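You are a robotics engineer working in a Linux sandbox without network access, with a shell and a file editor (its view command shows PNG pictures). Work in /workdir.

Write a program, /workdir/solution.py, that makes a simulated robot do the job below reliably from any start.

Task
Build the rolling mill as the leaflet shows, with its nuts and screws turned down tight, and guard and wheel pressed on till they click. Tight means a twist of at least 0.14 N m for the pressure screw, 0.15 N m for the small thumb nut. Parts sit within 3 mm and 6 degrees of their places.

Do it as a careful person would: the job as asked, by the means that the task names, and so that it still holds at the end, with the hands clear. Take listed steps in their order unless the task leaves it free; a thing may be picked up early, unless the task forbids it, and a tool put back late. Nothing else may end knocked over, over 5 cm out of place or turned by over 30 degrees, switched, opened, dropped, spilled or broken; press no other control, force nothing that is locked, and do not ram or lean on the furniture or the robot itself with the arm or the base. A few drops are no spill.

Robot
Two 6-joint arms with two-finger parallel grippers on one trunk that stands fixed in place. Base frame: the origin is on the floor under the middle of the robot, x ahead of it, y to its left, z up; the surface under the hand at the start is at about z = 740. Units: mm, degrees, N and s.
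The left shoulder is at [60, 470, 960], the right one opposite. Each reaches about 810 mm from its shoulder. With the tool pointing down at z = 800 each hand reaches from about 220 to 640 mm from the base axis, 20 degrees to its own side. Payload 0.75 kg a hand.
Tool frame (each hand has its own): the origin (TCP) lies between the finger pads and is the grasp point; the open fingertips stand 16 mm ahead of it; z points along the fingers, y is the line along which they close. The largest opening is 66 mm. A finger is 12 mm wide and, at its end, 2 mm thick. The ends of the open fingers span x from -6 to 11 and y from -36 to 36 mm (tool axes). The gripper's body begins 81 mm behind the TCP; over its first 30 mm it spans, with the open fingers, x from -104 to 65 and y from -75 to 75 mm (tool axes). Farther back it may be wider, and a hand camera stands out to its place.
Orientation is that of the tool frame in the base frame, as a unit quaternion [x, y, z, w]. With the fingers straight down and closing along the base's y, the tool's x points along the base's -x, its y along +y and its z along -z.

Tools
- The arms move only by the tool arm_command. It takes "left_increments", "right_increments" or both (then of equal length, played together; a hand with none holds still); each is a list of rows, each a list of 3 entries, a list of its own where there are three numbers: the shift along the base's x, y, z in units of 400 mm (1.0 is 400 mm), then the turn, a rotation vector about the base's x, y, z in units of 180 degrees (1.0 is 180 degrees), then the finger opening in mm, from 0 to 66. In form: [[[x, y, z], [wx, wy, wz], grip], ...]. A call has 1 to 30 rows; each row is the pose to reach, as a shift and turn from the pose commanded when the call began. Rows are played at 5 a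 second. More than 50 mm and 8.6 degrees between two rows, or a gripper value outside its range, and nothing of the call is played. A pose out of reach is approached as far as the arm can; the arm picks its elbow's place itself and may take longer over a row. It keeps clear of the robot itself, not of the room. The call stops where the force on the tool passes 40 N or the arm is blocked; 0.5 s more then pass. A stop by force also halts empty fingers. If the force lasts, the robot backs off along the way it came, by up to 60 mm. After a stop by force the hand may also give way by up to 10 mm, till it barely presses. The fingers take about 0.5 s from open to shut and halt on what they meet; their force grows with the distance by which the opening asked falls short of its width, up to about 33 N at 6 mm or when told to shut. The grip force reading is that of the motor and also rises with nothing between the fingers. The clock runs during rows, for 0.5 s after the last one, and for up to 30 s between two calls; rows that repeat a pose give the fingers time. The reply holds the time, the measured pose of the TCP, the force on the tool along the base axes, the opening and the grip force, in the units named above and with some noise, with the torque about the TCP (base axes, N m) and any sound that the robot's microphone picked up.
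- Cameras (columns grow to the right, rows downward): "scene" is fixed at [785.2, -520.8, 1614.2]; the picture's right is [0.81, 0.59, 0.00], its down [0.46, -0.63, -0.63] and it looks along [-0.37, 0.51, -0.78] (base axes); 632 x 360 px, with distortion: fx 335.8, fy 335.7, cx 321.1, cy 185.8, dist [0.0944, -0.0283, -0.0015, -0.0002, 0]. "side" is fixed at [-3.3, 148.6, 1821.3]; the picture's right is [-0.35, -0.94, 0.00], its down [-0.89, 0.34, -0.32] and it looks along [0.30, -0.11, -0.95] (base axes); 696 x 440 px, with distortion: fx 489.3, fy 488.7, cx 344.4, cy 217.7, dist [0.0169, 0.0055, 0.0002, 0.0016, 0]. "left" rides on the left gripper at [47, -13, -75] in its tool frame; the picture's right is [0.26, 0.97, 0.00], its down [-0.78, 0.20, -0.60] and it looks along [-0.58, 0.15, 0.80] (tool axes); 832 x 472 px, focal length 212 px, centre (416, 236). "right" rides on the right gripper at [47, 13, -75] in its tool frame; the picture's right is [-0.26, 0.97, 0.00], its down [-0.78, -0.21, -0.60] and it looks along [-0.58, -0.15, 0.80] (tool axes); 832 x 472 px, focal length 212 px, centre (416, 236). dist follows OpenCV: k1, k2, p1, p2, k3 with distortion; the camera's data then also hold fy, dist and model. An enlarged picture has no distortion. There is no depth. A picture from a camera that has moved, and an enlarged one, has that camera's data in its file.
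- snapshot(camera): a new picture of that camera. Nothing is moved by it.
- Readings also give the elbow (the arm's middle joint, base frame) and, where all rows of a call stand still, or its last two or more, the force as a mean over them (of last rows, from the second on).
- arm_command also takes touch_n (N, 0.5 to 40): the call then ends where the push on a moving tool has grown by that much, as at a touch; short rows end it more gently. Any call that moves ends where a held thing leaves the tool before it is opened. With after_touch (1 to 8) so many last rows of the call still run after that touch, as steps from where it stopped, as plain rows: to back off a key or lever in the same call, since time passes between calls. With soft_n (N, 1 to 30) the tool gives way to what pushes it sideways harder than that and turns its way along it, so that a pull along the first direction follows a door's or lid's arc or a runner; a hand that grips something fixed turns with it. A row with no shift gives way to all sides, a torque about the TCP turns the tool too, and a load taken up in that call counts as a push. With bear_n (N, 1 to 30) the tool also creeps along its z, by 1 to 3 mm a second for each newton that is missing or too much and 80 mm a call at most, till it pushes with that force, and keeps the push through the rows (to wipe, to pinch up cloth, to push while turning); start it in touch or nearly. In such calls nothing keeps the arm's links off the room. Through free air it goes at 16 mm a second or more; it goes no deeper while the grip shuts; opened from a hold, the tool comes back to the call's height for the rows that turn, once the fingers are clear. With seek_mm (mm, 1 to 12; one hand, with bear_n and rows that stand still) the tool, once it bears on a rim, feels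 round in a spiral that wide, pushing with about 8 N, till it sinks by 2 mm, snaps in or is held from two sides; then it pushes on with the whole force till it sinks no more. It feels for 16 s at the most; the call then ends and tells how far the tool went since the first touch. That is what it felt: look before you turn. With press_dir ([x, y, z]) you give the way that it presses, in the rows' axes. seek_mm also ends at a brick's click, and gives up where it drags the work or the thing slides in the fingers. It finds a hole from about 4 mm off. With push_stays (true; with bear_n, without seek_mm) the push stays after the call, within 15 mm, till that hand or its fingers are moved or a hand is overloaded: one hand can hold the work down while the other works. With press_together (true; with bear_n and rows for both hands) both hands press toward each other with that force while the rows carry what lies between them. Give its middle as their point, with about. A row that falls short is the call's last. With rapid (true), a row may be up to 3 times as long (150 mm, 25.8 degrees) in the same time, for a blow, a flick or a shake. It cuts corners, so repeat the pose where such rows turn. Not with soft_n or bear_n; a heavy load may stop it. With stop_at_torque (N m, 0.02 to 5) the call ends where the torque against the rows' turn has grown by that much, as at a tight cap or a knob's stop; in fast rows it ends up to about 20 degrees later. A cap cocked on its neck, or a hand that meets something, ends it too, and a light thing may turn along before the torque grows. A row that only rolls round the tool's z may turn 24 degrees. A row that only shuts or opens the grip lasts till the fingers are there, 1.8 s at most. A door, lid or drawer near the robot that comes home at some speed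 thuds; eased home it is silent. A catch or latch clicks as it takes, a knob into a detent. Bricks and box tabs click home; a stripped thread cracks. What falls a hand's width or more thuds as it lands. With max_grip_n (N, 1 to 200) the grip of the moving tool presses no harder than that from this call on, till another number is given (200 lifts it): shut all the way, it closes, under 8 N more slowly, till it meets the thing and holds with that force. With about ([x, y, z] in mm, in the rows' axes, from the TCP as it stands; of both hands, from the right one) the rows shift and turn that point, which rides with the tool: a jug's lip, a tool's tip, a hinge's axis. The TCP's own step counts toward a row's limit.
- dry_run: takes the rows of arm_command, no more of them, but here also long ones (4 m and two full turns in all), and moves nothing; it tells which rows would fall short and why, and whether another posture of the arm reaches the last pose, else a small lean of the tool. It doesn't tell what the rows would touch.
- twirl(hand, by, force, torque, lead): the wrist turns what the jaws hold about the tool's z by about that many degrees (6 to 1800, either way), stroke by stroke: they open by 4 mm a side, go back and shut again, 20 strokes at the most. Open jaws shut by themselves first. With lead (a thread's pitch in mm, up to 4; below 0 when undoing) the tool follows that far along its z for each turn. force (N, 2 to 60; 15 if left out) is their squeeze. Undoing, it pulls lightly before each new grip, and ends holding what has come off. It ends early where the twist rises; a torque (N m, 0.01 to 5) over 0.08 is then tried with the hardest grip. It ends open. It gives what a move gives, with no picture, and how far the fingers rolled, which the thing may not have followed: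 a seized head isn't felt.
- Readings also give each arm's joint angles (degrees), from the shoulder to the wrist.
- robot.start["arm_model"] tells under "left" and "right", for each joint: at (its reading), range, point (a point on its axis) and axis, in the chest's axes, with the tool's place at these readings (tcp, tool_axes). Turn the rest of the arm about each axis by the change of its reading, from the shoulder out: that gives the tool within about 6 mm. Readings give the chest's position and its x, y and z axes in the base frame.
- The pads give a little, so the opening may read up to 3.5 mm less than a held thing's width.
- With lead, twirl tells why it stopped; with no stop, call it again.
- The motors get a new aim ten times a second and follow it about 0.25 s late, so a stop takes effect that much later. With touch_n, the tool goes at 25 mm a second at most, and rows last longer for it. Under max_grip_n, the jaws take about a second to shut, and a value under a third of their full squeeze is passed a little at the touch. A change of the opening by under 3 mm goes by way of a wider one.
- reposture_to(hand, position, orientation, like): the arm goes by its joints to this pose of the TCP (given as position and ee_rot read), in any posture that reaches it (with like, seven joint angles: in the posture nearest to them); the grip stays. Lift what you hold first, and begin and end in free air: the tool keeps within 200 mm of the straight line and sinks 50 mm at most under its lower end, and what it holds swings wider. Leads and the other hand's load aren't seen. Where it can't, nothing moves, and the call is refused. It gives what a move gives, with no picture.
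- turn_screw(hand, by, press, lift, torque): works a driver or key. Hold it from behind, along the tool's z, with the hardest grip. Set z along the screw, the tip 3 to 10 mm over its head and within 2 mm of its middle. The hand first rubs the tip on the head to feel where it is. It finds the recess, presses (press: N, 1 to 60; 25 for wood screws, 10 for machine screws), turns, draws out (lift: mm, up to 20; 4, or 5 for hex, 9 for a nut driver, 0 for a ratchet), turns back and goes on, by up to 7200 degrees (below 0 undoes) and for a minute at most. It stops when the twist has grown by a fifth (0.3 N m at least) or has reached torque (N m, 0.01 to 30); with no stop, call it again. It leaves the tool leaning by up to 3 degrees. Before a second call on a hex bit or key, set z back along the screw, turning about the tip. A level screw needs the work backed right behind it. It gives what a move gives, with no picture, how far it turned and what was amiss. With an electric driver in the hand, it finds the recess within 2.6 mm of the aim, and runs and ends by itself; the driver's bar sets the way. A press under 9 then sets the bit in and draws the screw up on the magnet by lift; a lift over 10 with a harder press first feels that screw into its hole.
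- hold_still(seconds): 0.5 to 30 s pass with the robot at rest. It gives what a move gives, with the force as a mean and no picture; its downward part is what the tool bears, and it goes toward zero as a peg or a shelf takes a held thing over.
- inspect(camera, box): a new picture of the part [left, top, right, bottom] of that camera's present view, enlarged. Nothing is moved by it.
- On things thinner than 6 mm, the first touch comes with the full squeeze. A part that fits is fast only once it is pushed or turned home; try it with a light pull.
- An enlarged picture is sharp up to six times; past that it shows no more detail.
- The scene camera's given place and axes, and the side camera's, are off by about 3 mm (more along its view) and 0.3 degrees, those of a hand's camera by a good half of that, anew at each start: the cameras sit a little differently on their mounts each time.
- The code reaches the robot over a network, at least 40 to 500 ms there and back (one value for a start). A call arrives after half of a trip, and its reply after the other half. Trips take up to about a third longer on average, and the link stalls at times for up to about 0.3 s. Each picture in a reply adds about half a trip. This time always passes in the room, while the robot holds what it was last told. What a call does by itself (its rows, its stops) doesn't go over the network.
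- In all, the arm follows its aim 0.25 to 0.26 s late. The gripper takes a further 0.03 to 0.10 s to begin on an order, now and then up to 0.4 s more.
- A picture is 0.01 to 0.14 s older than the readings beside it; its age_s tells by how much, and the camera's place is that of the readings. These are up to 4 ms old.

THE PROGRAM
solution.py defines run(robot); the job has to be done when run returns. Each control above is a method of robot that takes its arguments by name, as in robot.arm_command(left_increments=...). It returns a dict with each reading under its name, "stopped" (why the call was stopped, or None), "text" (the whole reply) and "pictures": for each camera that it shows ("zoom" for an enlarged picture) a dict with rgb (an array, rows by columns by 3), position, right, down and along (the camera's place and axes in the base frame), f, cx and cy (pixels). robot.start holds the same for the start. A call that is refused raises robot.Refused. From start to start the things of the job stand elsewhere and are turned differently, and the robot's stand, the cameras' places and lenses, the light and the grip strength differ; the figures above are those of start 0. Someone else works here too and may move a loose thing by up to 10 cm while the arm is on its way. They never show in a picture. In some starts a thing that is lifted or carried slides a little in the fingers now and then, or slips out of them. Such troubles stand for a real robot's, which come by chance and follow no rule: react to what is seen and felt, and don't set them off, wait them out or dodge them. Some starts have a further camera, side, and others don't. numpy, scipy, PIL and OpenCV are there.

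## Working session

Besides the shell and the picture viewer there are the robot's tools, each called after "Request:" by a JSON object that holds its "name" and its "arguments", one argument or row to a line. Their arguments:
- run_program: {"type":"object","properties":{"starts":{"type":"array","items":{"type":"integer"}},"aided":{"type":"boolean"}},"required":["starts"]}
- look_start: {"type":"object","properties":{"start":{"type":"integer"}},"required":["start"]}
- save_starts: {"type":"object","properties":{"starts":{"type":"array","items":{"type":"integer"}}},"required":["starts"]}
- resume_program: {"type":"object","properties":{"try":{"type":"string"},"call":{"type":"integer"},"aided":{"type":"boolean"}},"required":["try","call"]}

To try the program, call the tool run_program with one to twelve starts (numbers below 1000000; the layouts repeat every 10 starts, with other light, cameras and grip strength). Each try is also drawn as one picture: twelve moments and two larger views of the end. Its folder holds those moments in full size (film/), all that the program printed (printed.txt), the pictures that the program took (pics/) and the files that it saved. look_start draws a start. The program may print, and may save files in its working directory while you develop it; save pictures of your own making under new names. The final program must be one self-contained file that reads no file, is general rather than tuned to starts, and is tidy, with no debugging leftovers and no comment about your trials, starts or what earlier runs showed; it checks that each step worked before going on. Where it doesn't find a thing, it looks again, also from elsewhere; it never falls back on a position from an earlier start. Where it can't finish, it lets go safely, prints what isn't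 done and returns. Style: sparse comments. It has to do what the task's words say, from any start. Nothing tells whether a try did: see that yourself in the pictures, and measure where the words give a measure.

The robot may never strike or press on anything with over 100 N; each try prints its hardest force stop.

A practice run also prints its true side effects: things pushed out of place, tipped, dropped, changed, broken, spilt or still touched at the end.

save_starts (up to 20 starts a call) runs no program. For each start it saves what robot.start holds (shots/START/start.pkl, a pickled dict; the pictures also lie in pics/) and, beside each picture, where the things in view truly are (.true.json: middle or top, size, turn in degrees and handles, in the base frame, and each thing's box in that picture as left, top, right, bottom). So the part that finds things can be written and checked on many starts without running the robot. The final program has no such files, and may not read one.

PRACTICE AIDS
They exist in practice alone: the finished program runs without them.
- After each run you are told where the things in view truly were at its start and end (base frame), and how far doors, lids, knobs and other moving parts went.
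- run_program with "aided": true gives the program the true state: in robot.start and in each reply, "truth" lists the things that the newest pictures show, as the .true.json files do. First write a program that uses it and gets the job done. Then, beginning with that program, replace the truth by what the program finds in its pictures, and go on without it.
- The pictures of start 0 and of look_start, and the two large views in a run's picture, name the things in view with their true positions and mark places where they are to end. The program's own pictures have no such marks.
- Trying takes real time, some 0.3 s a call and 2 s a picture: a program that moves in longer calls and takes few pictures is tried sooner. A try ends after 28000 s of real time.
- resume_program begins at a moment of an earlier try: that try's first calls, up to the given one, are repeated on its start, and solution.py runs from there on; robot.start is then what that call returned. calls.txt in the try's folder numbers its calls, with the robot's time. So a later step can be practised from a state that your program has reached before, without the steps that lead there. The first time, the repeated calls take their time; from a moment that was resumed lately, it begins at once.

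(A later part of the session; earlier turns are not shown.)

```bash
cd /workdir && cat src/20_vision.py src/55_haul.py; cat tools/T tools/P
```

```text
# ---------------------------------------------------------------- pictures

class View:
    """One picture of a hand camera, or a scaled part of it."""

    def __init__(self, picture, arm):
        self.rgb, self.f = picture['rgb'], picture['f']
        self.centre = np.array([picture['cx'], picture['cy']]) - 0.5
        self.arm, self.fingers = arm, finger_shape(round(arm.gap))
        self.joints = arm.ik(camera_pose(picture) @ inv(arm.given_mount))
        self.tool, self.pose = arm.true_poses(self.joints)
        self.levels = {}

    def local(self, points):
        return (points - self.pose[:3, 3]) @ self.pose[:3, :3]

    def project(self, points):
        local = self.local(points)
        return self.centre + self.f * local[..., :2] / np.maximum(local[..., 2:], 5)

    def scale(self, point):
        """Pixels per mm at that point."""
        return self.f / max(self.local(point)[2], 5)

    def ground(self, pixels, z):
        flat = (np.asarray(pixels, float) - self.centre) / self.f
        rays = flat @ self.pose[:3, :2].T + self.pose[:3, 2]
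        return self.pose[:3, 3] + rays * (z - self.pose[2, 3]) / np.minimum(rays[..., 2:], -1e-3)

    def within(self, pixels, border=3):
        return ((pixels > border) & (pixels < np.array(self.rgb.shape[1::-1]) - border - 1)).all(-1)

    def sees(self, points, others=()):
        seen = self.within(self.project(points)) & (self.local(points)[:, 2] > 25)
        eye = self.pose[:3, 3]
        rays = unit(points - eye)
        for shape, T in [(self.fingers, self.tool), *others]:
            middle = apply(T, shape.centre) - eye
            near = seen & (norm(np.cross(rays, middle), axis=-1) < shape.radius)
            if near.any():
                seen[near] = ~shape.hides(apply(inv(T), points[near]), apply(inv(T), eye))
        return seen

    def edges(self, shape, T, others=()):
        """Visible edge points, their pixels and normals, and the share of edges not hidden."""
        points, along = shape.outline(apply(inv(T), self.pose[:3, 3]))
        points, along = apply(T, points), along @ T[:3, :3].T
        seen = self.sees(points, others)
        points, along = points[seen], along[seen]
        pixels = self.project(points)
        normals = unit(self.project(points + 0.1 * along) - pixels)[:, ::-1] * (1, -1)
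        return points, pixels, normals, seen.mean() if len(seen) else 0.0

    def silhouette(self, *things):
        canvas = np.zeros(self.rgb.shape[:2], 'u1')
        for shape, T in things:
            pixels = np.round(np.clip(self.project(apply(T, shape.corners)), -1e4, 1e4) * 8).astype('i4')
            for solid in np.split(pixels, np.cumsum([len(s) for s in shape.solids[:-1]])):
                cv2.fillConvexPoly(canvas, cv2.convexHull(solid), 1, shift=3)
        return canvas

    def uncovered(self, things=(), margin=0):
        """Where neither the fingers nor those things are in the picture."""
        return grown(self.silhouette((self.fingers, self.tool), *things), margin) == 0

    def aimed(self, point, scale, size):
        """A small view from the same place straight at the point, and a warp of pictures into it."""
        view = copy.copy(self)
        local = self.local(point)
        view.pose, view.f = self.pose @ swing(Z, local), scale * norm(local)
        view.centre, view.rgb = np.full(2, size // 2), np.zeros((size, size, 3), 'u1')
        rays = np.dstack([*(np.mgrid[:size, :size][::-1] - size // 2), np.full((size, size), view.f)])
        source = self.project(apply(view.pose, rays)).astype('f4')
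        blur = 0.3 + 0.4 * self.scale(point) / scale
        return view, lambda image: cv2.remap(cv2.GaussianBlur(image.astype('f4'), (0, 0), blur),
                                             source, None, cv2.INTER_LINEAR)

    def level(self, k):
        """The picture halved k times, and the contrast that its grain alone gives."""
        if k not in self.levels:
            if k:
                image = cv2.pyrDown(self.level(k - 1)[0])
            else:
                image = cv2.GaussianBlur(16 * np.sqrt(self.rgb.astype('f4') + 5), (0, 0), 0.8)
            grain = np.median(norm(image[::3, 2::3] - image[::3, :-2:3], axis=2))
            self.levels[k] = image, 1.5 * grain + 3
        return self.levels[k]

    def steps(self, pixels, normals, reach):
        """Offsets and weights of the strongest contrasts within reach along each normal."""
        k = int(np.clip(np.ceil(np.log2(reach / 10)), 0, 4))
        image, grain = self.level(k)
        count = max(3, int(np.ceil(reach / 2 ** k)))
        line = pixels[:, None] / 2 ** k + np.arange(-count - 2, count + 3)[:, None] * normals[:, None]
        profile = 0
        for aside in (-1.5, 0, 1.5):
            grid = (line + aside * (normals[:, None, ::-1] * (1, -1))).astype('f4')
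            profile = profile + cv2.remap(image, grid, None, cv2.INTER_LINEAR,
                                          borderMode=cv2.BORDER_REPLICATE) / 3
        contrast = norm(profile[:, 2:] - profile[:, :-2], axis=2)
        a, b, c = contrast[:, :-2], contrast[:, 1:-1], contrast[:, 2:]
        peaks = np.where((b > a) & (b >= c), b, 0)
        best = np.argsort(-peaks, 1)[:, :3]
        a, b, c, peaks = (np.take_along_axis(v, best, 1) for v in (a, b, c, peaks))
        offsets = best - count + np.clip(0.5 * (a - c) / (a - 2 * b + c - 1e-6), -0.5, 0.5)
        return offsets * 2 ** k, peaks ** 2 / (peaks ** 2 + grain ** 2)


def camera_pose(picture):
    T = shift(picture['position'])
    axes = np.transpose([picture['right'], picture['down'], picture['along']])
    T[:3, :3] = Rotation.from_matrix(axes).as_matrix()
    return T


ON_TABLE = np.diag([4, 4, 0, 0, 0, 0.1])


class Fit:
    """A pose drawn to the edges in some views; the prior is a weight matrix on the step from it."""

    def __init__(self, shape, start, views, reach=3.0, others=(), prior=None):
        self.pose, self.score, self.seen, self.evidence = start, 0.0, 0.0, 0.0
        self.weight = np.zeros((6, 6))
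        prior = np.zeros((6, 6)) if prior is None else prior
        damping = np.diag([(shape.radius / 57) ** 2] * 3 + [1] * 3) * 0.02
        for reach in [*np.geomspace(max(reach, 1.0), 1.0, 2 + int(np.log2(max(reach, 1)))), 0.8]:
            rows = [self.measure(shape, view, reach, others) for view in views]
            rows = [row for row in rows if row]
            if not rows:
                self.score = 0.0
                return
            slopes, offsets, strength, finest, seen = (np.concatenate(v) for v in zip(*rows))
            step, home = np.zeros(6), step_between(self.pose, start, shape.centre)
            for width in np.geomspace(reach / 2, reach / 5, 6):
                width = np.maximum(width, finest)[:, None]
                errors = (offsets - (slopes @ step)[:, None]) / width
                weights = strength * np.exp(-errors ** 2 / 2)
                weights /= (weights.sum(1, keepdims=True) + 0.2) * 12 * width ** 2
                self.weight = slopes.T @ (slopes * weights.sum(1, keepdims=True))
                step = np.linalg.solve(self.weight + prior + damping,
                                       slopes.T @ (weights * offsets).sum(1) + prior @ home)
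            self.pose = nudged(self.pose, step, shape.centre)
        support = (strength * np.exp(-errors ** 2 / 6)).max(1)
        self.score, self.seen, self.evidence = support.mean(), seen.mean(), (support - 0.4).sum() * shape.spacing

    def measure(self, shape, view, reach, others):
        points, pixels, normals, seen = view.edges(shape, self.pose, others)
        if len(points) < 15:
            return None
        middle = apply(self.pose, shape.centre)
        scale, local = view.scale(middle), view.local(points)
        offsets, strength = view.steps(pixels, normals, reach * scale)
        depth = local[:, 2:]
        push = np.c_[normals, -(normals * local[:, :2] / depth).sum(1)] @ view.pose[:3, :3].T
        slopes = np.c_[np.radians(np.cross(points - middle, push)), push]
        return slopes, offsets * depth / view.f, strength, np.full(len(points), 0.7 / scale), [seen]


def search(shape, view, mask, blob, attitudes, others=(), keep=3, floor=TABLE):
    """Fits of a shape to a blob of a mask, from those attitudes that cover and match it best."""
    seed = view.ground(np.argwhere(blob).mean(0)[::-1], floor + shape.centre[2])
    small, warp = view.aimed(seed, 28 / shape.radius, 130)
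    votes = warp(view.uncovered(others) * (2.0 * mask - 1))
    slants, nudges = slant_maps(warp(view.level(0)[0])), np.mgrid[-3:4, -3:4].reshape(2, -1).T

    def slid(T, pixels):
        middle = apply(T, shape.centre)
        return shift(small.ground(small.project(middle) + pixels, middle[2]) - middle) @ T

    def cover(T):
        stamp = small.silhouette((shape, T))
        x, y, w, h = cv2.boundingRect(stamp)
        if not w * h:
            return 0.0, T
        covers = cv2.matchTemplate(votes, stamp[y:y + h, x:x + w].astype('f4'), cv2.TM_CCORR)
        _, best, _, at = cv2.minMaxLoc(covers)
        return best, slid(T, np.subtract(at, (x, y)))

    def match(covered, T):
        _, pixels, normals, _ = small.edges(shape, T, others)
        if len(pixels) < 15:
            return 0.0, T
        at = np.clip(np.round(pixels).astype(int) + nudges[:, None], 0, 129)
        slant = np.round(np.arctan2(normals[:, 1], normals[:, 0]) * 8 / np.pi).astype(int) % 8
        matches = slants[slant, at[..., 1], at[..., 0]].mean(1)
        return matches.max() * covered, slid(T, nudges[matches.argmax()])

    def ranked(entries):
        return [T for _, T in sorted(entries, key=lambda entry: -entry[0])]

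    poses = [resting(shape, attitude, seed, floor) for attitude in attitudes]
    poses = ranked(cover(slid(T, small.centre - small.project(apply(T, shape.centre)))) for T in poses)
    poses = ranked(match(*cover(T)) for T in poses[:14 * keep])
    return [Fit(shape, T, [view], shape.radius / 9, others) for T in poses[:keep]]


def resting(shape, attitude, spot, floor=TABLE):
    about = attitude @ shift(-shape.centre)
    return shift(spot[0], spot[1], floor - apply(about, shape.corners)[:, 2].min()) @ about


def slant_maps(image):
    """For eight edge slants, how much each pixel lies on such an edge."""
    gx, gy = cv2.Sobel(image, -1, 1, 0) / 4, cv2.Sobel(image, -1, 0, 1) / 4
    maps = []
    for a in np.arange(8) * np.pi / 8:
        across = norm(gx * np.cos(a) + gy * np.sin(a), axis=2)
        contrast = np.maximum(across - norm(gy * np.cos(a) - gx * np.sin(a), axis=2), 0)
        maps.append(cv2.GaussianBlur((contrast / (contrast + 12)).astype('f4'), (0, 0), 0.7))
    return np.array(maps)


def blobs(mask, least):
    count, labels, stats, _ = cv2.connectedComponentsWithStats(mask.astype('u1'))
    order = sorted(range(1, count), key=lambda k: -stats[k, cv2.CC_STAT_AREA])
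    return [labels == k for k in order if stats[k, cv2.CC_STAT_AREA] >= least]



# Log red over green and log green over blue, taken from the table's.
HUES = {'table': [(0, 0), (-0.03, 0.02)],
        'wood': [(0.3, 0.18), (0.34, 0.26), (0.39, 0.38), (0.45, 0.5), (0.2, 0.12), (0.22, 0.04)],
        'copper': [(0.47, 0.32), (0.56, 0.38), (0.66, 0.5), (0.8, 0.72)],
        'brass': [(0.11, 0.3), (0.22, 0.45), (0.33, 0.62), (0.45, 0.85), (0.4, 1.3)],
        'red': [(0.6, 0.08), (0.8, 0.15), (1.2, 0.3)],
        'grey': [(0.08, -0.15), (0.12, -0.09)],
        'blue': [(-0.08, -0.3), (-0.25, -0.6)]}


def hue_table():
    cells = np.dstack(np.mgrid[-128:128, -128:128]) / 80
    return np.argmin([norm(cells[:, :, None] - hues, axis=3).min(2) for hues in HUES.values()], 0)


HUE_TABLE = hue_table()


def hues(view, blur):
    red, green, blue = np.moveaxis(np.log(cv2.GaussianBlur(view.rgb.astype('f4'), (0, 0), blur) + 6), -1, 0)
    return np.dstack([red - green, green - blue])


def colours(view):
    """A mask for each of the colours of HUES."""
    cells = (hues(view, 0.7 + view.f / 1500) - view.arm.table_hue) * 80 + 128.5
    labels = HUE_TABLE[tuple(np.moveaxis(np.clip(cells, 0, 255).astype(int), -1, 0))]
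    masks = {name: (labels == k).astype('u1') for k, name in enumerate(HUES)}
    light = cv2.GaussianBlur(view.rgb[..., 1], (0, 0), 1)
    usual = np.median(np.append(light[labels < 2], 100))
    masks['dark'] = masks['grey'] & (light < 0.85 * usual)
    return masks


def grown(mask, pixels):
    """Dilated by so many pixels, or eroded for a number below 0."""
    disc = cv2.getStructuringElement(cv2.MORPH_ELLIPSE, (2 * int(abs(pixels) + 0.5) + 1,) * 2)
    return (cv2.dilate if pixels > 0 else cv2.erode)(mask.astype('u1'), disc)

    def frame_cost(self, frames, reserve):
        """How awkward the work is with the frame at each of these poses."""
        def least(tools, back, prices):
            tools, raised = frames[:, None] @ tools, frames[:, None] @ shift(back) @ tools
            return np.min([np.minimum((arm.strain(tools, reserve) + arm.strain(raised, reserve)) / 2,
                                      np.maximum(norm(arm.wrist(tools), axis=2) / 8 - 30, 40)) + price
                           for arm, price in zip(self.scene.arms, prices)], (0, 2))

        overhang = np.maximum(76 - sample(self.scene.inland, frames[:, :3, 3]), 0)
        cost = (overhang / 10) ** 2 + least(SEATS[-1].pose @ HUB_PUSHES[::3], 30 * X, (0, 0))
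        for seat in SEATS:
            tools, poor = seat_tools(seat)
            places = [part.middle for part in self.scene.parts if part.kind is seat.kind] or [np.zeros(3)]
            afar = [np.mean(norm(places - arm.shoulder, axis=1) > 700) for arm in self.scene.arms]
            handover = 60 if seat.kind in (LONG, SHORT, WHEEL) else TRANSFER / 2
            cost += least(tools, -seat.way * (seat.travel + 20), [poor + handover * share for share in afar])
            if seat.thread:
                cost += least(seat.pose @ wind_grips(seat.kind)[::12], (seat.entry + 20) * Z, (0, 0))
        return cost

    def haul(self, gain):
        """The move of the frame that makes the work easiest, or None if none gains that much."""
        scene, (grips, apart) = self.scene, frame_grips()
        loose = [part for part in scene.parts if part.seat is None and part.kind not in (LONG, SHORT, WHEEL)]
        fixed, touched = scene.terrain(loose + [FRAME]), Bystanders(loose)
        start = np.r_[scene.frame[:2, 3], heading(scene.frame)]
        moves = np.mgrid[330:531:11, -110:133:11, -45:46:9].reshape(3, -1).T - start * (1, 1, 0)
        x, y, yaw = (start + moves * np.linspace(0, 1, 7)[:, None, None]).T
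        paths = shift(np.dstack([x, y, np.full(x.shape, TABLE)])) @ turn(Z, yaw)
        rims = apply(paths[:, 1:].astype('f4'), FRAME_RIM).reshape(len(paths), -1, 3)
        clear = (fixed.height(rims, 9) < TABLE + 1).all(1) & (sample(scene.inland, paths[:, -1, :3, 3]) > 44)
        paths, rims, grazed = paths[clear], rims[clear], touched(rims[clear])
        effort = self.frame_cost(paths[:, -1], 8) + norm(moves[clear] / (60, 60, 12), axis=1)
        bound, hand = effort + TRANSFER * touched.count(grazed), hand_points(44)[::3].astype('f4')
        best = self.frame_cost(scene.frame[None], 4)[0] - gain, None
        for k in np.argsort(bound)[:400]:
            if bound[k] > best[0]:
                break
            tools = paths[k] @ grips[:, None]
            hands = apply(tools.astype('f4'), hand).reshape(len(grips), -1, 3)
            walled = np.where((fixed.height(hands, 7) + 6 < hands[..., 2]).all(1), 0, np.inf)
            left, right = (2 * arm.strain(tools).max(1) + walled for arm in scene.arms)
            near = touched(hands)
            near = near[:, None] | near | grazed[k]
            total = apart + left[:, None] + right + TRANSFER * touched.count(near) + effort[k]
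            pair = np.unravel_index(total.argmin(), total.shape)
            if total[pair] < best[0]:
                best = total[pair], Haul(grips[list(pair)], paths[k, -1], np.concatenate([rims[k], *hands[list(pair)]]),
                                         touched.named(near[pair]))
                log('   ', total[pair], apart[pair], left[pair[0]], right[pair[1]])  # DEV
        log('haul', best[0], 'stay', self.frame_cost(scene.frame[None], 4), best[1] and (self.frame_cost(best[1].end[None], 4), best[1].end[:2, 3], round(heading(best[1].end)), [p.kind.name for p in best[1].in_way], best[1].grips[:, :3, 2:].round(1).transpose(0, 2, 1).tolist()))  # DEV
        return best[1]


@functools.lru_cache
def seat_tools(seat):
    """A few unlike tool poses on the frame that put a part into its seat, and how poor each is."""
    kind, frame = seat.kind, shift(450, 0, TABLE)
    before = [(other.kind.shape, frame @ other.pose) for other in SEATS[:SEATS.index(seat)]]
    terrain = Terrain(np.full(CELLS.shape[:2], TABLE, 'f4'), [(FRAME, frame)] + before)
    grasps, widths, poor, blind = kind.grasps
    tools = seat.short(seat.thread + seat.early) @ kind.twins[:, None] @ grasps
    cost = np.where(tools[..., 2, 2] < -0.1, poor + 4 * blind + np.maximum(tools[..., 2, 2] + 0.6, 0) * 6, np.inf)
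    for width in np.unique(widths):
        able = (cost < np.inf) & (widths == width)
        cost[able] += crowding(terrain, frame @ tools[able], width, LEEWAYS[:3])[0]
    tools, cost, chosen = tools[cost < np.inf], cost[cost < np.inf], []
    while len(chosen) < 30 and cost.min() < np.inf:
        chosen.append((tools[cost.argmin()], cost.min()))
        cost[norm(apply(tools - chosen[-1][0], (25, 0, -HAND)), axis=1) < 35] = np.inf
    return [np.array(column) for column in zip(*chosen)]


FRAME_RIM = np.concatenate([grid((-88, 64), (y, y), (0, 0), 12) for y in (-76, 76)]
                           + [grid((x, x), 76, (0, 0), 12) for x in (-88, 64)]).astype('f4')
Haul = collections.namedtuple('Haul', 'grips end swept in_way')


@functools.lru_cache
def frame_grips():
    """Tool poses on the frame that take a post low down from outside, and the cost of crowding each pair of them."""
    grips = []
    for a, b, (tilt, z), spin in itertools.product(SIGNS, SIGNS, ((38, 62), (50, 62), (62, 62), (52, 78), (64, 78)), HALF_TURNS):
        post = shift(a * 45.5, b * 31, z)
        grips += [post @ turn(Y, a * tilt) @ DOWN @ spin, post @ turn(X, -b * tilt) @ DOWN @ turn(Z, 90) @ spin]
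    grips = np.array([T for T in grips if FRAME.distance(apply(T, hand_points(44))).min() > 1.5])
    hands = apply(grips, hand_points(44)[::2])
    gaps = np.array([KDTree(hand).query(hands, distance_upper_bound=60)[0].min(1) for hand in hands])
    high = (grips[:, 2, 3] - 62) / 4
    return grips, np.where(gaps > 24, np.maximum(48 - gaps, 0) / 2, np.inf) + high + high[:, None]


class Bystanders:
    """Tells, as bits, which of some parts each set of points comes too near."""

    def __init__(self, parts):
        self.parts, self.bits = parts, 1 << np.arange(len(parts))
        self.chart, self.taller = np.zeros(CELLS.shape[:2], int), np.zeros(400, int)
        for part, bit in zip(parts, self.bits):
            corners, cells = apply(part.pose, part.kind.shape.corners), np.zeros(self.chart.shape, 'u1')
            footprint(cells, corners, 1, CELL)
            self.chart[grown(cells, 4) > 0] |= bit
            self.taller[:int(corners[:, 2].max() - TABLE) + 12] |= bit

    def __call__(self, points):
        heights = np.clip(points[..., 2] - TABLE, 0, 399).astype(int)
        return np.bitwise_or.reduce(sample(self.chart, points) & self.taller[heights], 1)

    def count(self, bits):
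        return (np.expand_dims(bits, -1) & self.bits > 0).sum(-1)

    def named(self, bits):
        return list(itertools.compress(self.parts, bits & self.bits))
#!/bin/bash
# T RUN START : troubles only, with line numbers
grep -n "^TROUBLE\|^STOP\|^FAILED\|^UNSEAT\|^DONE\|^EXC\|^SHORT\|^lost\|^haul\|^SOUND" /workdir/runs/$(printf %03d $1)_start$2/log.txt | sed 's/; the commanded pose is now the measured one//; s/stopped in //; s/(\(left\|right\) hand)//; s/np.float64//g; s/array//g' | grep -v "torque grew" | awk -F'[: ]' '{ if ($2=="DONE") printf "<%s:%s@%d> ",$1,$3,$NF; else print substr($0,1,'${W:-130}') }'; echo
#!/bin/bash
# P RUN START from to : lines of a log
sed -n "$3,$4p" /workdir/runs/$(printf %03d $1)_start$2/log.txt | grep -v "^ *rec\|^note${G:+\\|$G}" | sed 's/np.float64//g; s/array//g; s/  */ /g; s/\[ /[/g; s/ \]/]/g' | awk '/^ *\[o/ {printf "%s",$0; next} {print substr($0,1,'${W:-150}')}'
```

```bash
cd /workdir && tools/T 038 44; echo; tools/T 038 45; echo; tools/T 038 42
```

```text
tools/T: line 3: printf: 038: invalid octal number
grep: /workdir/runs/003_start44/log.txt: No such file or directory
tools/T: line 3: printf: 038: invalid octal number
grep: /workdir/runs/003_start45/log.txt: No such file or directory
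tools/T: line 3: printf: 038: invalid octal number
grep: /workdir/runs/003_start42/log.txt: No such file or directory
```

```bash
cd /workdir && tools/T 38 44; echo; tools/T 38 45; echo; tools/T 38 42
```

```text
158:haul 121.97 stay [456.18] (([65.74]), ([391., -91.]), -73, ['feed table', 'pressure screw', 'pressure screw', 'double bearing'
332:STOP left 571.70 row 4 : the force on the tool passed its limit at 40 N (the readings are from after the stop) [-16. 9.4 0.2]
333:STOP right 571.70 row 4 : the force on the tool passed its limit at 40 N (the readings are from after the stop) [-7.4 -2. 0. ]
337:haul 56.56 stay [415.44] (([51.]), ([ 365., -104.]), -88, [], [[[0.8, 0.0, -0.6], [-45.5, -31.0, 62.0]], [[-0.8, 0.0, -0.6], [
366:haul 11.45 stay [51.33] (([9.42]), ([352., -78.]), -105, [], [[[0.0, 0.6, -0.8], [-45.5, -31.0, 62.0]], [[0.0, -0.6, -0.8], [4
384:STOP left 691.30 row 5 : the force on the tool passed its limit at 40 N (the readings are from after the stop) [-4.6 17.6 -1. 
385:STOP right 691.30 row 5 : the force on the tool passed its limit at 40 N (the readings are from after the stop) [-23.5 -12.2 0
389:haul 9.19 stay [41.19] None
<451:0@826> <481:1@880> <525:2@946> <557:3@1000> <586:4@1050> 597:STOP left 1078.30 row 3 : the force on the tool passed its limit at 40 N (the readings are from after the stop) [ 6.7 -1.8 -1.
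598:TROUBLE the left arm met something on its way
622:STOP left 1121.50 row 3 : the force on the tool passed its limit at 40 N (the readings are from after the stop) [ 6.8 -2.1 -1.
623:TROUBLE the left arm met something on its way
652:TROUBLE the short roller cannot be fitted as it is held
654:STOP left 1184.80 row 4 : the force on the tool passed its limit at 40 N (the readings are from after the stop) [-12.1 24.4 -7
655:TROUBLE the left arm met something on its way
657:STOP left 1190.80 row 5 : the force on the tool passed its limit at 40 N (the readings are from after the stop) [-14.9 23.5 -7
658:TROUBLE the left arm met something on its way
691:STOP left 1258.10 row 2 : the force on the tool passed its limit at 40 N (the readings are from after the stop) [-14.1 27. -5.
<699:5@1265> 773:UNSEAT half bearing
774:TROUBLE the half bearing is not in its place
<802:6@1435> <838:7@1495> <869:8@1555> <902:9@1608> 968:SOUND 1727.70 heard: snap
<971:10@1734> <1007:11@1783> <1055:12@1845> <1111:13@1999> <1164:14@2160> <1227:15@2327> <1286:16@2483> <1339:17@2643> <1389:18@2795> 1423:SOUND 2862.40 heard: snap
<1426:19@2864> 

145:haul 38.84 stay [164.64] (([21.8]), ([339., 26.]), 98, ['yoke', 'half bearing'], [[[0.0, -0.6, -0.8], [45.5, 31.0, 62.0]], [[0
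219:haul 21.94 stay [42.37] (([18.78]), ([326., 13.]), 98, [], [[[-0.8, 0.0, -0.6], [45.5, -31.0, 62.0]], [[0.0, -0.6, -0.8], [-45
241:haul -3.47 stay [19.53] None
<279:0@474> <314:1@543> <355:2@611> <391:3@663> <447:4@766> <480:5@822> 485:lost half bearing [389.83 331.16 754.85]
<511:6@874> <546:7@927> <581:8@985> <636:9@1102> 685:SOUND 1179.70 heard: snap
<689:10@1188> <737:11@1250> <772:12@1309> <827:13@1495> 906:TROUBLE the nut does not get tight
<1005:14@2080> 1064:TROUBLE the nut has jammed on its way down
1109:TROUBLE the nut does not get tight
<1134:15@2795> <1199:16@3050> <1254:17@3215> <1311:18@3376> 1336:STOP right 3422.00 row 1 : the held thing left the tool [-0.1 -3.5 -0.3]
1348:STOP left 3455.80 row 2 : the force on the tool passed its limit at 40 N (the readings are from after the stop) [2.1 2.6 4.5]
1371:UNSEAT wheel
1372:TROUBLE the wheel is not in its place
1377:lost wheel [314.93 116.72 800.52]
1378:TROUBLE the wheel is not where it was
1482:TROUBLE there is no grasp for the wheel
1490:TROUBLE there is no way to bring a wheel to its place
1498:TROUBLE there is no way to bring a wheel to its place
1506:TROUBLE there is no way to bring a wheel to its place
1514:TROUBLE there is no way to bring a wheel to its place
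1522:TROUBLE there is no way to bring a wheel to its place
1523:FAILED 19 wheel there is no way to bring a wheel to its place
1524:EXC File "solution.py", line 2457, in go | log('FAILED',i,seat.kind.name,t); print('FAILED',i,t); fails+=1; save_state(f,f'fa


331:haul 311.87 stay [316.87] None
<364:0@456> <405:1@510> <454:2@562> 471:TROUBLE the hand met something by the double bearing
<508:3@632> <565:4@709> <603:5@755> 611:lost half bearing [438.58 378.74 755.97]
617:TROUBLE the hand met something by the half bearing
<674:6@838> 679:lost half bearing [438.73 378.93 756.14]
686:TROUBLE the hand met something by the half bearing
<737:7@906> 746:TROUBLE there is no way to bring a feed table to its place
759:TROUBLE there is no way to bring a feed table to its place
772:TROUBLE there is no way to bring a feed table to its place
785:TROUBLE there is no way to bring a feed table to its place
798:TROUBLE there is no way to bring a feed table to its place
807:TROUBLE there is no way to bring a feed table to its place
820:TROUBLE there is no way to bring a feed table to its place
833:TROUBLE there is no way to bring a feed table to its place
834:FAILED 8 feed table there is no way to bring a feed table to its place
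852:STOP left 1110.70 row 3 : the force on the tool passed its limit at 40 N (the readings are from after the stop) [ 4.2 -3.4 -0.
853:TROUBLE the left arm met something on its way
855:STOP left 1116.20 row 5 : the force on the tool passed its limit at 40 N (the readings are from after the stop) [-12.8 15.3 -1
856:TROUBLE the left arm met something on its way
858:STOP left 1121.20 row 3 : the force on the tool passed its limit at 40 N (the readings are from after the stop) [ 9.1 -9.8 0.5
859:TROUBLE the left arm met something on its way
861:STOP left 1126.20 row 4 : the force on the tool passed its limit at 40 N (the readings are from after the stop) [-5.6 5.9 -0.6
862:TROUBLE the left arm met something on its way
<906:9@1198> 955:SOUND 1257.00 heard: snap
<958:10@1263> 1015:TROUBLE the yoke does not go home
1063:TROUBLE the yoke does not go home
1075:lost yoke [317.42 -65.73 786.68]
1122:lost yoke [468.37 -71.21 753.98]
1123:TROUBLE the yoke is not where it was
1243:TROUBLE the yoke does not go home
1317:TROUBLE the yoke does not go home
1365:TROUBLE the yoke does not go home
1382:lost yoke [335.08 90.4 785.83]
1383:TROUBLE the yoke is not where it was
1458:lost yoke [322.88 82.03 794.66]
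1459:TROUBLE the yoke is not where it was
1460:FAILED 11 yoke the yoke is not where it was
```

```bash
cd /workdir && W=190 tools/P 38 44 586 700; cat tools/tr.py
```

```text
DONE 4 double bearing 1050.60
route short roller 1.57 left seat 956.30
 examine short roller 0.58 [0.64 0.82 0. 1.] [-1.45 -0.42 -0.51 -2.03 -0.47 0.43]
 [o076]pick left short roller [588.57 229.28 772.58] cost 0.10 1.16 0.34 tilt 13.32 open 44.00 32 askew 0 lead inf
 creep [-0.31 -0.19 -0.05 1.46 -0.33 1.56] [-14.5 5.2 3.1]
 creep [-0.35 -0.51 0.03 1.97 -0.42 2.5] [-6.8 3.6 3.8]
 creep [0.18 0.25 -0.12 -1.07 -0.1 -0.84] [-17.3 7.5 3.2]
 creep [0.25 0.16 -0.13 -0.68 -0.04 0.3] [-16.5 7.1 3.4]
 creep [0.32 0.25 0.02 0.27 1.04 -0.07] [-17.5 7.7 3.5]
 gap 31.30 [-6.3 4.2 3.9]
STOP left 1078.30 stopped in row 3 (left hand): the force on the tool passed its limit at 40 N (the readings are from after the stop); the commanded pose is now the measured one [6.7 -1.8 -1
TROUBLE the left arm met something on its way
 settle [0.89 2.14 0.2 -3.09 1.36 -25.4] [1.13 2.2 0.03 -3.98 2.37 -25.96] 1082.10
 settle [0.92 2.22 0.28 -1.89 2.49 -22.66] [0.79 1.98 0.35 -3.52 2.74 -22.06] 1087.00
 held short roller 0.60 0.81 [0.06 0.09 0.26 1.43 -0.29 -0.48] 31.10
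 [o077] creep [0.47 0.91 -0.04 -2.98 2.03 -8.82] [6.9 0.5 0.6]
 creep [-0.23 0.07 0.24 -1.44 -1.97 -2.81] [4.2 -1.6 -0.5]
 creep [-0.29 0.01 0.15 -1.34 -2.01 -2.91] [-5.9 2.4 -1.4]
 creep [-0.13 -0.36 -0.04 -0.77 -2.23 -3.07] [2.6 -2. -2.9]
 creep [0.06 -0.39 -0.17 -0.76 -1.69 -3.28] [-4.7 0.2 -3.]
set down short roller [0.05 -0.57 -0.23 -0.34 -1.82 -0.3] [-10.1 2.6 2.1]
 examine short roller 0.60 [0.67 0.81 0. 1.] [1.65 -0.13 1.01 -1.03 -0.8 -0.47]
 [o078]route short roller 4.58 left seat 1102.20
 examine short roller 0.55 [0.61 0.81 0. 1.] [-1.67 0.07 -0.99 -0.24 -0.03 0.78]
 [o079]pick left short roller [587.1 226.62 772.63] cost 0.10 1.16 3.34 tilt 13.51 open 44.00 32 askew 0 lead inf
 creep [0.13 0.04 -0.13 0.64 1.29 0.13] [-18. 7.6 3.]
 creep [-0.08 -0.1 0.09 0.34 -0.43 0.84] [-15.3 6.7 2.2]
 creep [-0.07 0.07 0.14 0.2 0.43 0.45] [-18.4 7. 3.6]
 creep [-0.19 -0.16 0.22 0.53 -0.26 2.46] [-7.3 3.4 4.6]
 creep [0.01 0.28 -0.17 -0.74 0.36 -0.62] [-18.8 8.1 2.6]
 gap 31.50 [-10.5 5.7 4.6]
STOP left 1121.50 stopped in row 3 (left hand): the force on the tool passed its limit at 40 N (the readings are from after the stop); the commanded pose is now the measured one [6.8 -2.1 -1
TROUBLE the left arm met something on its way
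 settle [0.8 2.06 0.12 -3.01 1.84 -25.4] [1.13 2.03 0.05 -3.38 2.25 -25.96] 1125.50
 settle [0.94 2.98 0.39 -5.44 2.58 -23.08] [0.73 2.18 0.27 -5.98 2.69 -22.56] 1129.80
 held short roller 0.67 0.84 [-0.09 1.55 -0.44 1.96 -0.33 -0.7] 31.50
 [o080] creep [-0.07 0.3 -0.18 -1.66 0.23 -8.01] [1.5 -0.6 -1.4]
 creep [-0.3 -0.49 -0.04 1.11 -0.72 -2.78] [-0.1 0.1 1.4]
 creep [-0.3 -0.49 -0.04 1.11 -0.72 -2.88] [2.5 -1. 0.1]
 creep [-0.3 -0.49 -0.04 1.01 -0.72 -2.98] [8.6 -2.5 -1.9]
 creep [0.16 0.21 0. -0.8 0.98 -2.7] [-18.7 7. -3.4]
set down short roller [0.07 0.16 0.17 -0.06 1.03 -0.29] [-8.4 3.1 1.5]
 examine short roller 0.58 [0.65 0.82 0.01 0.93] [0.48 1.37 -0.34 -0.11 -1.75 0.69]
 [o081]route short roller 7.41 left seat 1145.20
 examine short roller 0.55 [0.62 0.8 0. 1.] [2.27 1.1 0.45 0.12 -1.3 1.07]
 [o082]pick left short roller [587.01 224.62 774.1] cost 0.23 1.77 5.43 tilt 20.22 open 44.00 32 askew 0 lead inf
 creep [-0.15 0.03 0.19 0.3 -0.74 1.34] [-14.9 6.3 2.4]
 creep [-0.15 -0.14 0.02 0.66 -0.78 0.13] [-13.2 5.8 4.2]
 creep [0.22 -0.19 -0.26 0.76 -0.11 0.9] [-10.6 4.3 3.9]
 creep [0.31 0.23 -0.2 -0.31 0.06 -0.55] [-14.5 6. 3.3]
 creep [0.33 0.57 -0.15 -1.78 0.72 -0.09] [-15.2 6.8 4.5]
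 creep [0.12 -0.08 -0.22 0.09 -0.61 0.36] [-12. 6.4 5.2]
 gap 31.10 [-17.5 8.7 3.7]
 settle [0.81 0.79 0.09 -2.27 1.43 -12.45] [0.9 0.86 0.11 -2.17 1.83 -12.96] 1177.60
 held short roller 0.60 0.84 [-0.09 -12.26 0.4 -0.78 -0.23 3.24] 30.20
 [o083]TROUBLE the short roller cannot be fitted as it is held
 settle [2.44 1.46 0.2 -2.43 2.8 -27.51] [2.16 1.23 0.23 -2.25 1.99 -24.9] 1182.60
STOP left 1184.80 stopped in row 4 (left hand): the force on the tool passed its limit at 40 N (the readings are from after the stop); the commanded pose is now the measured one [-12.1 24.4 
TROUBLE the left arm met something on its way
 settle [-0.48 -0.49 0.06 1.6 -3.53 3.83] [0.36 0.67 0.07 -1.93 -1.21 -4.94] 1188.50
STOP left 1190.80 stopped in row 5 (left hand): the force on the tool passed its limit at 40 N (the readings are from after the stop); the commanded pose is now the measured one [-14.9 23.5 
TROUBLE the left arm met something on its way
 settle [-1.07 -0.67 -0.06 0.05 -5.38 11.09] [0.3 0.43 -0.16 -2.2 -1.09 -2.93] 1194.50
 held short roller 0.60 0.83 [0.2 -1.48 -0.44 -1.3 -0.23 0.8] 29.40
 [o084] creep [0.34 0.61 0.08 -0.46 3.35 -7.76] [-30.6 8.3 0.2]
 creep [-0.49 0.34 0.2 0.37 1.43 -2.34] [-28. 9.2 2.3]
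 creep [-0.48 0.36 0.35 -0.19 -0.37 -2.05] [-28.1 9.2 -0.6]
set down short roller [-0.5 -0.01 0.18 1.04 -0.71 0.79] [-12.7 6.6 6.1]
 examine short roller 0.55 [0.61 0.81 0. 1.] [-1.84 1.26 0.33 -2.02 0.48 -0.98]
 [o085]route short roller 7.58 left seat 1214.00
 examine short roller 0.61 [0.68 0.82 0. 1.] [-0.33 0.56 -1.56 -0.08 0.02 -1.21]
 [o086]pick left short roller [585.98 224.24 772.78] cost 0.10 1.16 6.34 tilt 20.35 open 44.00 32 askew 0 lead inf
 creep [-0.07 -0.07 -0.38 0.05 -0.33 1.26] [-11.2 4.1 2.9]
 creep [-0.06 0.21 0.06 -0.92 1.63 -0.16] [-14.4 7.6 3.8]
 creep [-0.06 0.22 0.14 0.1 -0.31 -0.18] [-14.9 7.6 4.5]
 creep [-0.11 0.06 0.22 0.54 -0.3 0.61] [-13.3 6.1 4.3]
 creep [0.05 0.23 0.29 -0.48 0.98 -0.71] [-14.2 7. 4.9]
 creep [-0.26 -0.29 -0.2 1.18 -0.86 0.28] [-9.6 4.1 3.5]
 creep [-0.18 -0.38 -0.18 1.11 -1.36 0.2] [-5.4 3. 1.9]
 creep [-0.17 -0.22 -0.19 0.68 -1.34 -0.21] [-5.8 2.8 3.2]
 gap 31.50 [-12.9 5.7 2.]
 held short roller 0.68 0.82 [0.02 1.39 0.13 2.07 -0.22 -0.33] 31.50
 [o087] frame 0.70 0.29 [-0.02 -0.01 -0.01 -0.56 -0.14 -0.32]
 [o088] [o089] creep [0.92 0.57 -0.19 -1.61 0.86 -13.47] [17.3 -35. -5.6]
 creep [1.18 0.61 -0.28 -2.09 0.94 -14.14] [5. -11.9 0.1]
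 creep [1.38 0.56 0.11 -1.25 1.71 -18.07] [9.4 -19.3 -2.7]
 creep [1.34 0.46 -0.21 -1.75 1.77 -21.32] [13.4 -28.1 -5.2]
STOP left 1258.10 stopped in row 2 (left hand): the force on the tool passed its limit at 40 N (the readings are from after the stop); the commanded pose is now the measured one [-14.1 27. -
 engage short roller 0 0 in 8.59 of 9 [-4.32 0.3] [-14.1 27. -5.5]
 in short roller early 0.00 short 0.27 [0.24 0.02 0.02 0.44 0.81 0.27] [15. -29.6 -5.] False
 frame 0.74 0.50 [0.03 -0.02 -0.02 -0.48 -0.12 -0.27]
 [o090] [o091] [o092]gauge short roller [0.68 0.68 0.68 0.29 0.23] 0.73 [-0.01 -1.19 -0.63 0.28 -0.47 2.13] ray 26.18
DONE 5 short roller 1265.20
route half bearing 11.55 left [330. 54. 756.] 1265.20
import sys,pickle,glob,numpy as np
np.set_printoptions(linewidth=200,suppress=True,precision=2)
d=glob.glob(f'/workdir/runs/{int(sys.argv[1].split(":")[0]):03d}_start{sys.argv[1].split(":")[1] if ":" in sys.argv[1] else "*"}')[0]
for name,t,n,q,aim,want,slack,F,gap in pickle.load(open(d+'/trace.pkl','rb')):
    if float(sys.argv[2])<=t<=float(sys.argv[3]): print(name[0],t,n,'q',q,'q-aim',q-aim,F,gap)
```

```bash
cd /workdir && python3 tools/tr.py 38:44 1066 1100; W=170 tools/P 38 44 481 526; grep -n "roller" src/12_models.py
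```

```text
l 1066.5 5 q [ 19.99  47.2   62.97  13.93  61.48 -80.54] q-aim [ 0.2   0.01  1.48 -0.21 -0.6  -0.08] [-21.    6.2   1.4] 43.5
l 1067.9 2 q [ 19.93  48.38  61.86  14.35  61.24 -80.56] q-aim [-0.09  0.28  0.77  0.17  0.31 -0.26] [-14.5   5.2   3.1] 43.5
l 1069.2 2 q [ 20.08  48.96  61.94  14.35  60.25 -80.52] q-aim [-0.23  0.06  0.96  0.2  -0.25 -0.39] [-6.8  3.6  3.8] 43.5
l 1070.5 2 q [ 20.37  50.09  61.63  14.06  60.29 -80.27] q-aim [-0.1   0.3   0.89 -0.04  0.02 -0.28] [-17.3   7.5   3.2] 43.5
l 1071.8 2 q [ 20.51  50.85  61.26  13.99  59.81 -80.19] q-aim [-0.06  0.27  0.77 -0.16  0.3  -0.18] [-16.5   7.1   3.4] 43.5
l 1073.2 2 q [ 20.51  51.91  60.58  13.96  59.51 -80.08] q-aim [-0.15  0.49  0.36 -0.25  0.7   0.01] [-17.5   7.7   3.5] 43.5
l 1074.5 1 q [ 20.52  51.92  60.61  14.03  58.98 -80.18] q-aim [-0.15  0.5   0.38 -0.18  0.17 -0.09] [-6.3  4.2  3.9] 31.3
l 1076.8 7 q [ 20.52  51.65  59.59  13.41  63.85 -78.4 ] q-aim [-0.15  6.19  0.74 -0.02 -0.17  0.24] [ 20.4  -7.5 -21.8] 31.3
l 1078.3 12 q [ 20.51  51.67  58.89  13.21  65.79 -78.05] q-aim [-26.85   7.06  12.39  19.98  -5.65 -31.29] [ 6.7 -1.8 -1.8] 31.3
l 1080.8 8 q [ 20.52  51.48  56.23  12.76  70.83 -76.8 ] q-aim [ 0.01  5.95 -0.07  0.04 -0.12  0.09] [ 21.7  -7.7 -23. ] 31.3
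l 1085.7 11 q [ 22.3   43.84  78.69  10.14  37.24 -79.06] q-aim [-0.27  3.33 -1.47 -0.33  1.05  0.54] [-23.   10.8  22.9] 31.1
l 1089.1 3 q [ 22.36  43.24  79.98  10.47  35.78 -79.55] q-aim [-0.33  1.79 -0.02 -0.24  0.59 -0.19] [10.5 -3.3 -1.4] 31.1
l 1090.5 2 q [ 22.5   43.25  80.19  10.64  34.9  -79.54] q-aim [-0.26  1.69 -0.03 -0.71  1.07 -0.02] [6.9 0.5 0.6] 31.1
l 1091.8 2 q [ 22.78  43.25  80.43  11.07  33.58 -79.37] q-aim [-0.    1.37  0.18 -0.64  0.87  0.29] [ 4.2 -1.6 -0.5] 31.1
l 1093.1 2 q [ 22.75  43.25  80.49  11.23  33.46 -79.6 ] q-aim [ 0.05  1.45  0.32 -0.03  0.72  0.27] [-5.9  2.4 -1.4] 31.1
l 1094.4 2 q [ 22.83  43.26  80.57  10.89  33.08 -79.56] q-aim [0.2  1.53 0.52 0.11 0.29 0.36] [ 2.6 -2.  -2.9] 31.1
l 1095.7 2 q [ 22.83  43.26  80.57  10.67  33.13 -79.57] q-aim [0.28 1.61 0.66 0.32 0.11 0.42] [-4.7  0.2 -3. ] 31.1
l 1097.5 4 q [ 22.83  43.29  80.58  10.65  32.94 -79.66] q-aim [0.29 0.97 0.63 0.14 0.62 0.53] [-10.1   2.6   2.1] 31.1
l 1098.8 1 q [ 22.73  43.32  80.53  10.74  32.42 -80.11] q-aim [0.19 1.   0.58 0.23 0.1  0.07] [-5.1  2.   1.6] 44.1
DONE 1 half bearing 880.20
route long roller 4.13 left seat 880.20
 examine long roller 0.60 [0.67 0.8 0. 1.] [0.33 -0.07 0.06 -0.12 -0.83 0.91]
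 [o053] examine short roller 0.55 [0.62 0.78 0. 0.87] [-1.28 1.51 -0.95 1.64 0.77 -3.58]
 [o054]pick left long roller [526.48 217.49 773.91] cost 0.03 0.75 3.35 tilt 10.12 open 44.00 32 askew 0 lead inf
 creep [-0.02 -0.2 0.15 0.2 0.21 1.31] [-10.7 5.2 3.5]
 creep [-0.03 -0.19 0.12 -0.31 -0.21 1.02] [-13.9 7.8 3.]
 creep [-0.03 -0.18 -0.06 0.19 -1.02 0.74] [-14.9 8. 2.5]
 creep [0.06 0.24 -0.07 -0.79 0.84 -0.06] [-13.3 6.9 3.7]
 creep [0.05 0.24 -0.09 -0.4 0.13 -0.34] [-13.8 6.5 3.6]
 gap 31.50 [-7.9 4.3 4.3]
 held long roller 0.69 0.87 [-0.01 0.36 -0.08 1.03 -0.32 0.88] 31.50
 [o055] frame 0.77 0.29 [-0.05 -0.07 -0.04 -0.13 0.27 0.11]
 [o056] [o057] creep [0.8 0.57 0. -1.38 2.67 -9.91] [-4.5 17. -0.9]
 creep [0.65 -0.13 -0.44 -0.59 0.45 -5.47] [-2.8 11.9 -0.4]
 creep [1. -0.03 -0.5 -0.45 0.5 -4.34] [-5.4 24.2 -1.1]
 creep [-0.26 -0.32 -0.3 -0.05 -1.32 -0.85] [-2. 6.7 -0.3]
 creep [-0.16 -0.32 -0.42 -0.02 -1.71 2.02] [-1. 4.8 -0.3]
 creep [-0.39 -0.04 -0.47 -0.6 -1.74 2.01] [-1.3 -0.9 -0.7]
 creep [0.5 0.09 -0.04 -0.59 0.81 -2.58] [-4.2 17.3 -0.6]
 creep [0.54 -0.01 0.09 -0.34 1.23 -0.88] [-4.4 19.8 -0.6]
 creep [-0.04 -0.18 -0.06 0.05 -0.37 0.64] [-3.8 14.9 -0.4]
 creep [-0.15 -0.27 -0.02 0.28 -0.68 1.43] [-3.3 10.6 -0.6]
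 creep [0.08 -0.27 -0.07 0.31 -0.28 0.58] [-4.1 12.5 0.4]
 creep [0.2 -0.09 0.1 0.27 0.29 0.4] [-5.4 19.4 0.7]
 creep [-0.21 0.01 0.04 0.17 -0.56 1.35] [-6.1 22.5 1.1]
 creep [-0.2 0.02 0.07 0.41 -2. 2.33] [-5.8 24.5 0.9]
 creep [-1.25 -0.21 0.39 0.63 -2.3 4.2] [0.8 -5. -1.7]
 creep [-0.52 -0.13 -0.03 0.52 -2.19 3.13] [-0.7 4.8 -0.7]
 creep [-0.13 -0.04 0.1 -0.06 -0.36 0.29] [1.3 -3.2 -2.]
 engage long roller 0 0 in 10.98 of 9 [-2.42 -1.03] [-6. 18.6 2.3]
 engage long roller 0 0 in 10.98 of 9 [-2.42 -1.03] [-6. 18.6 2.3]
 in long roller early 0.00 short -0.40 [0.29 0.09 0.3 -0.69 0.74 -0.4] [-7. 25.4 5.2] False
 frame 0.77 0.38 [-0.01 -0.03 -0.08 0.04 0.13 -0.03]
 [o058] [o059] [o060]gauge long roller [0.81 0.81 0.38 0.4 0.31] 0.25 [0.01 -0.7 -0.8 0.33 -0.04 0.15] ray 38.80
DONE 2 long roller 946.60
route double bearing 0.91 right seat 837.50
3:    """x runs along the rollers toward the wheel; the origin is on the table between the cheeks."""
37:def roller_shape(end, stub=False):
107:def roller_board_shape():
180:BOARDS = roller_board_shape(), wheel_board_shape()
```

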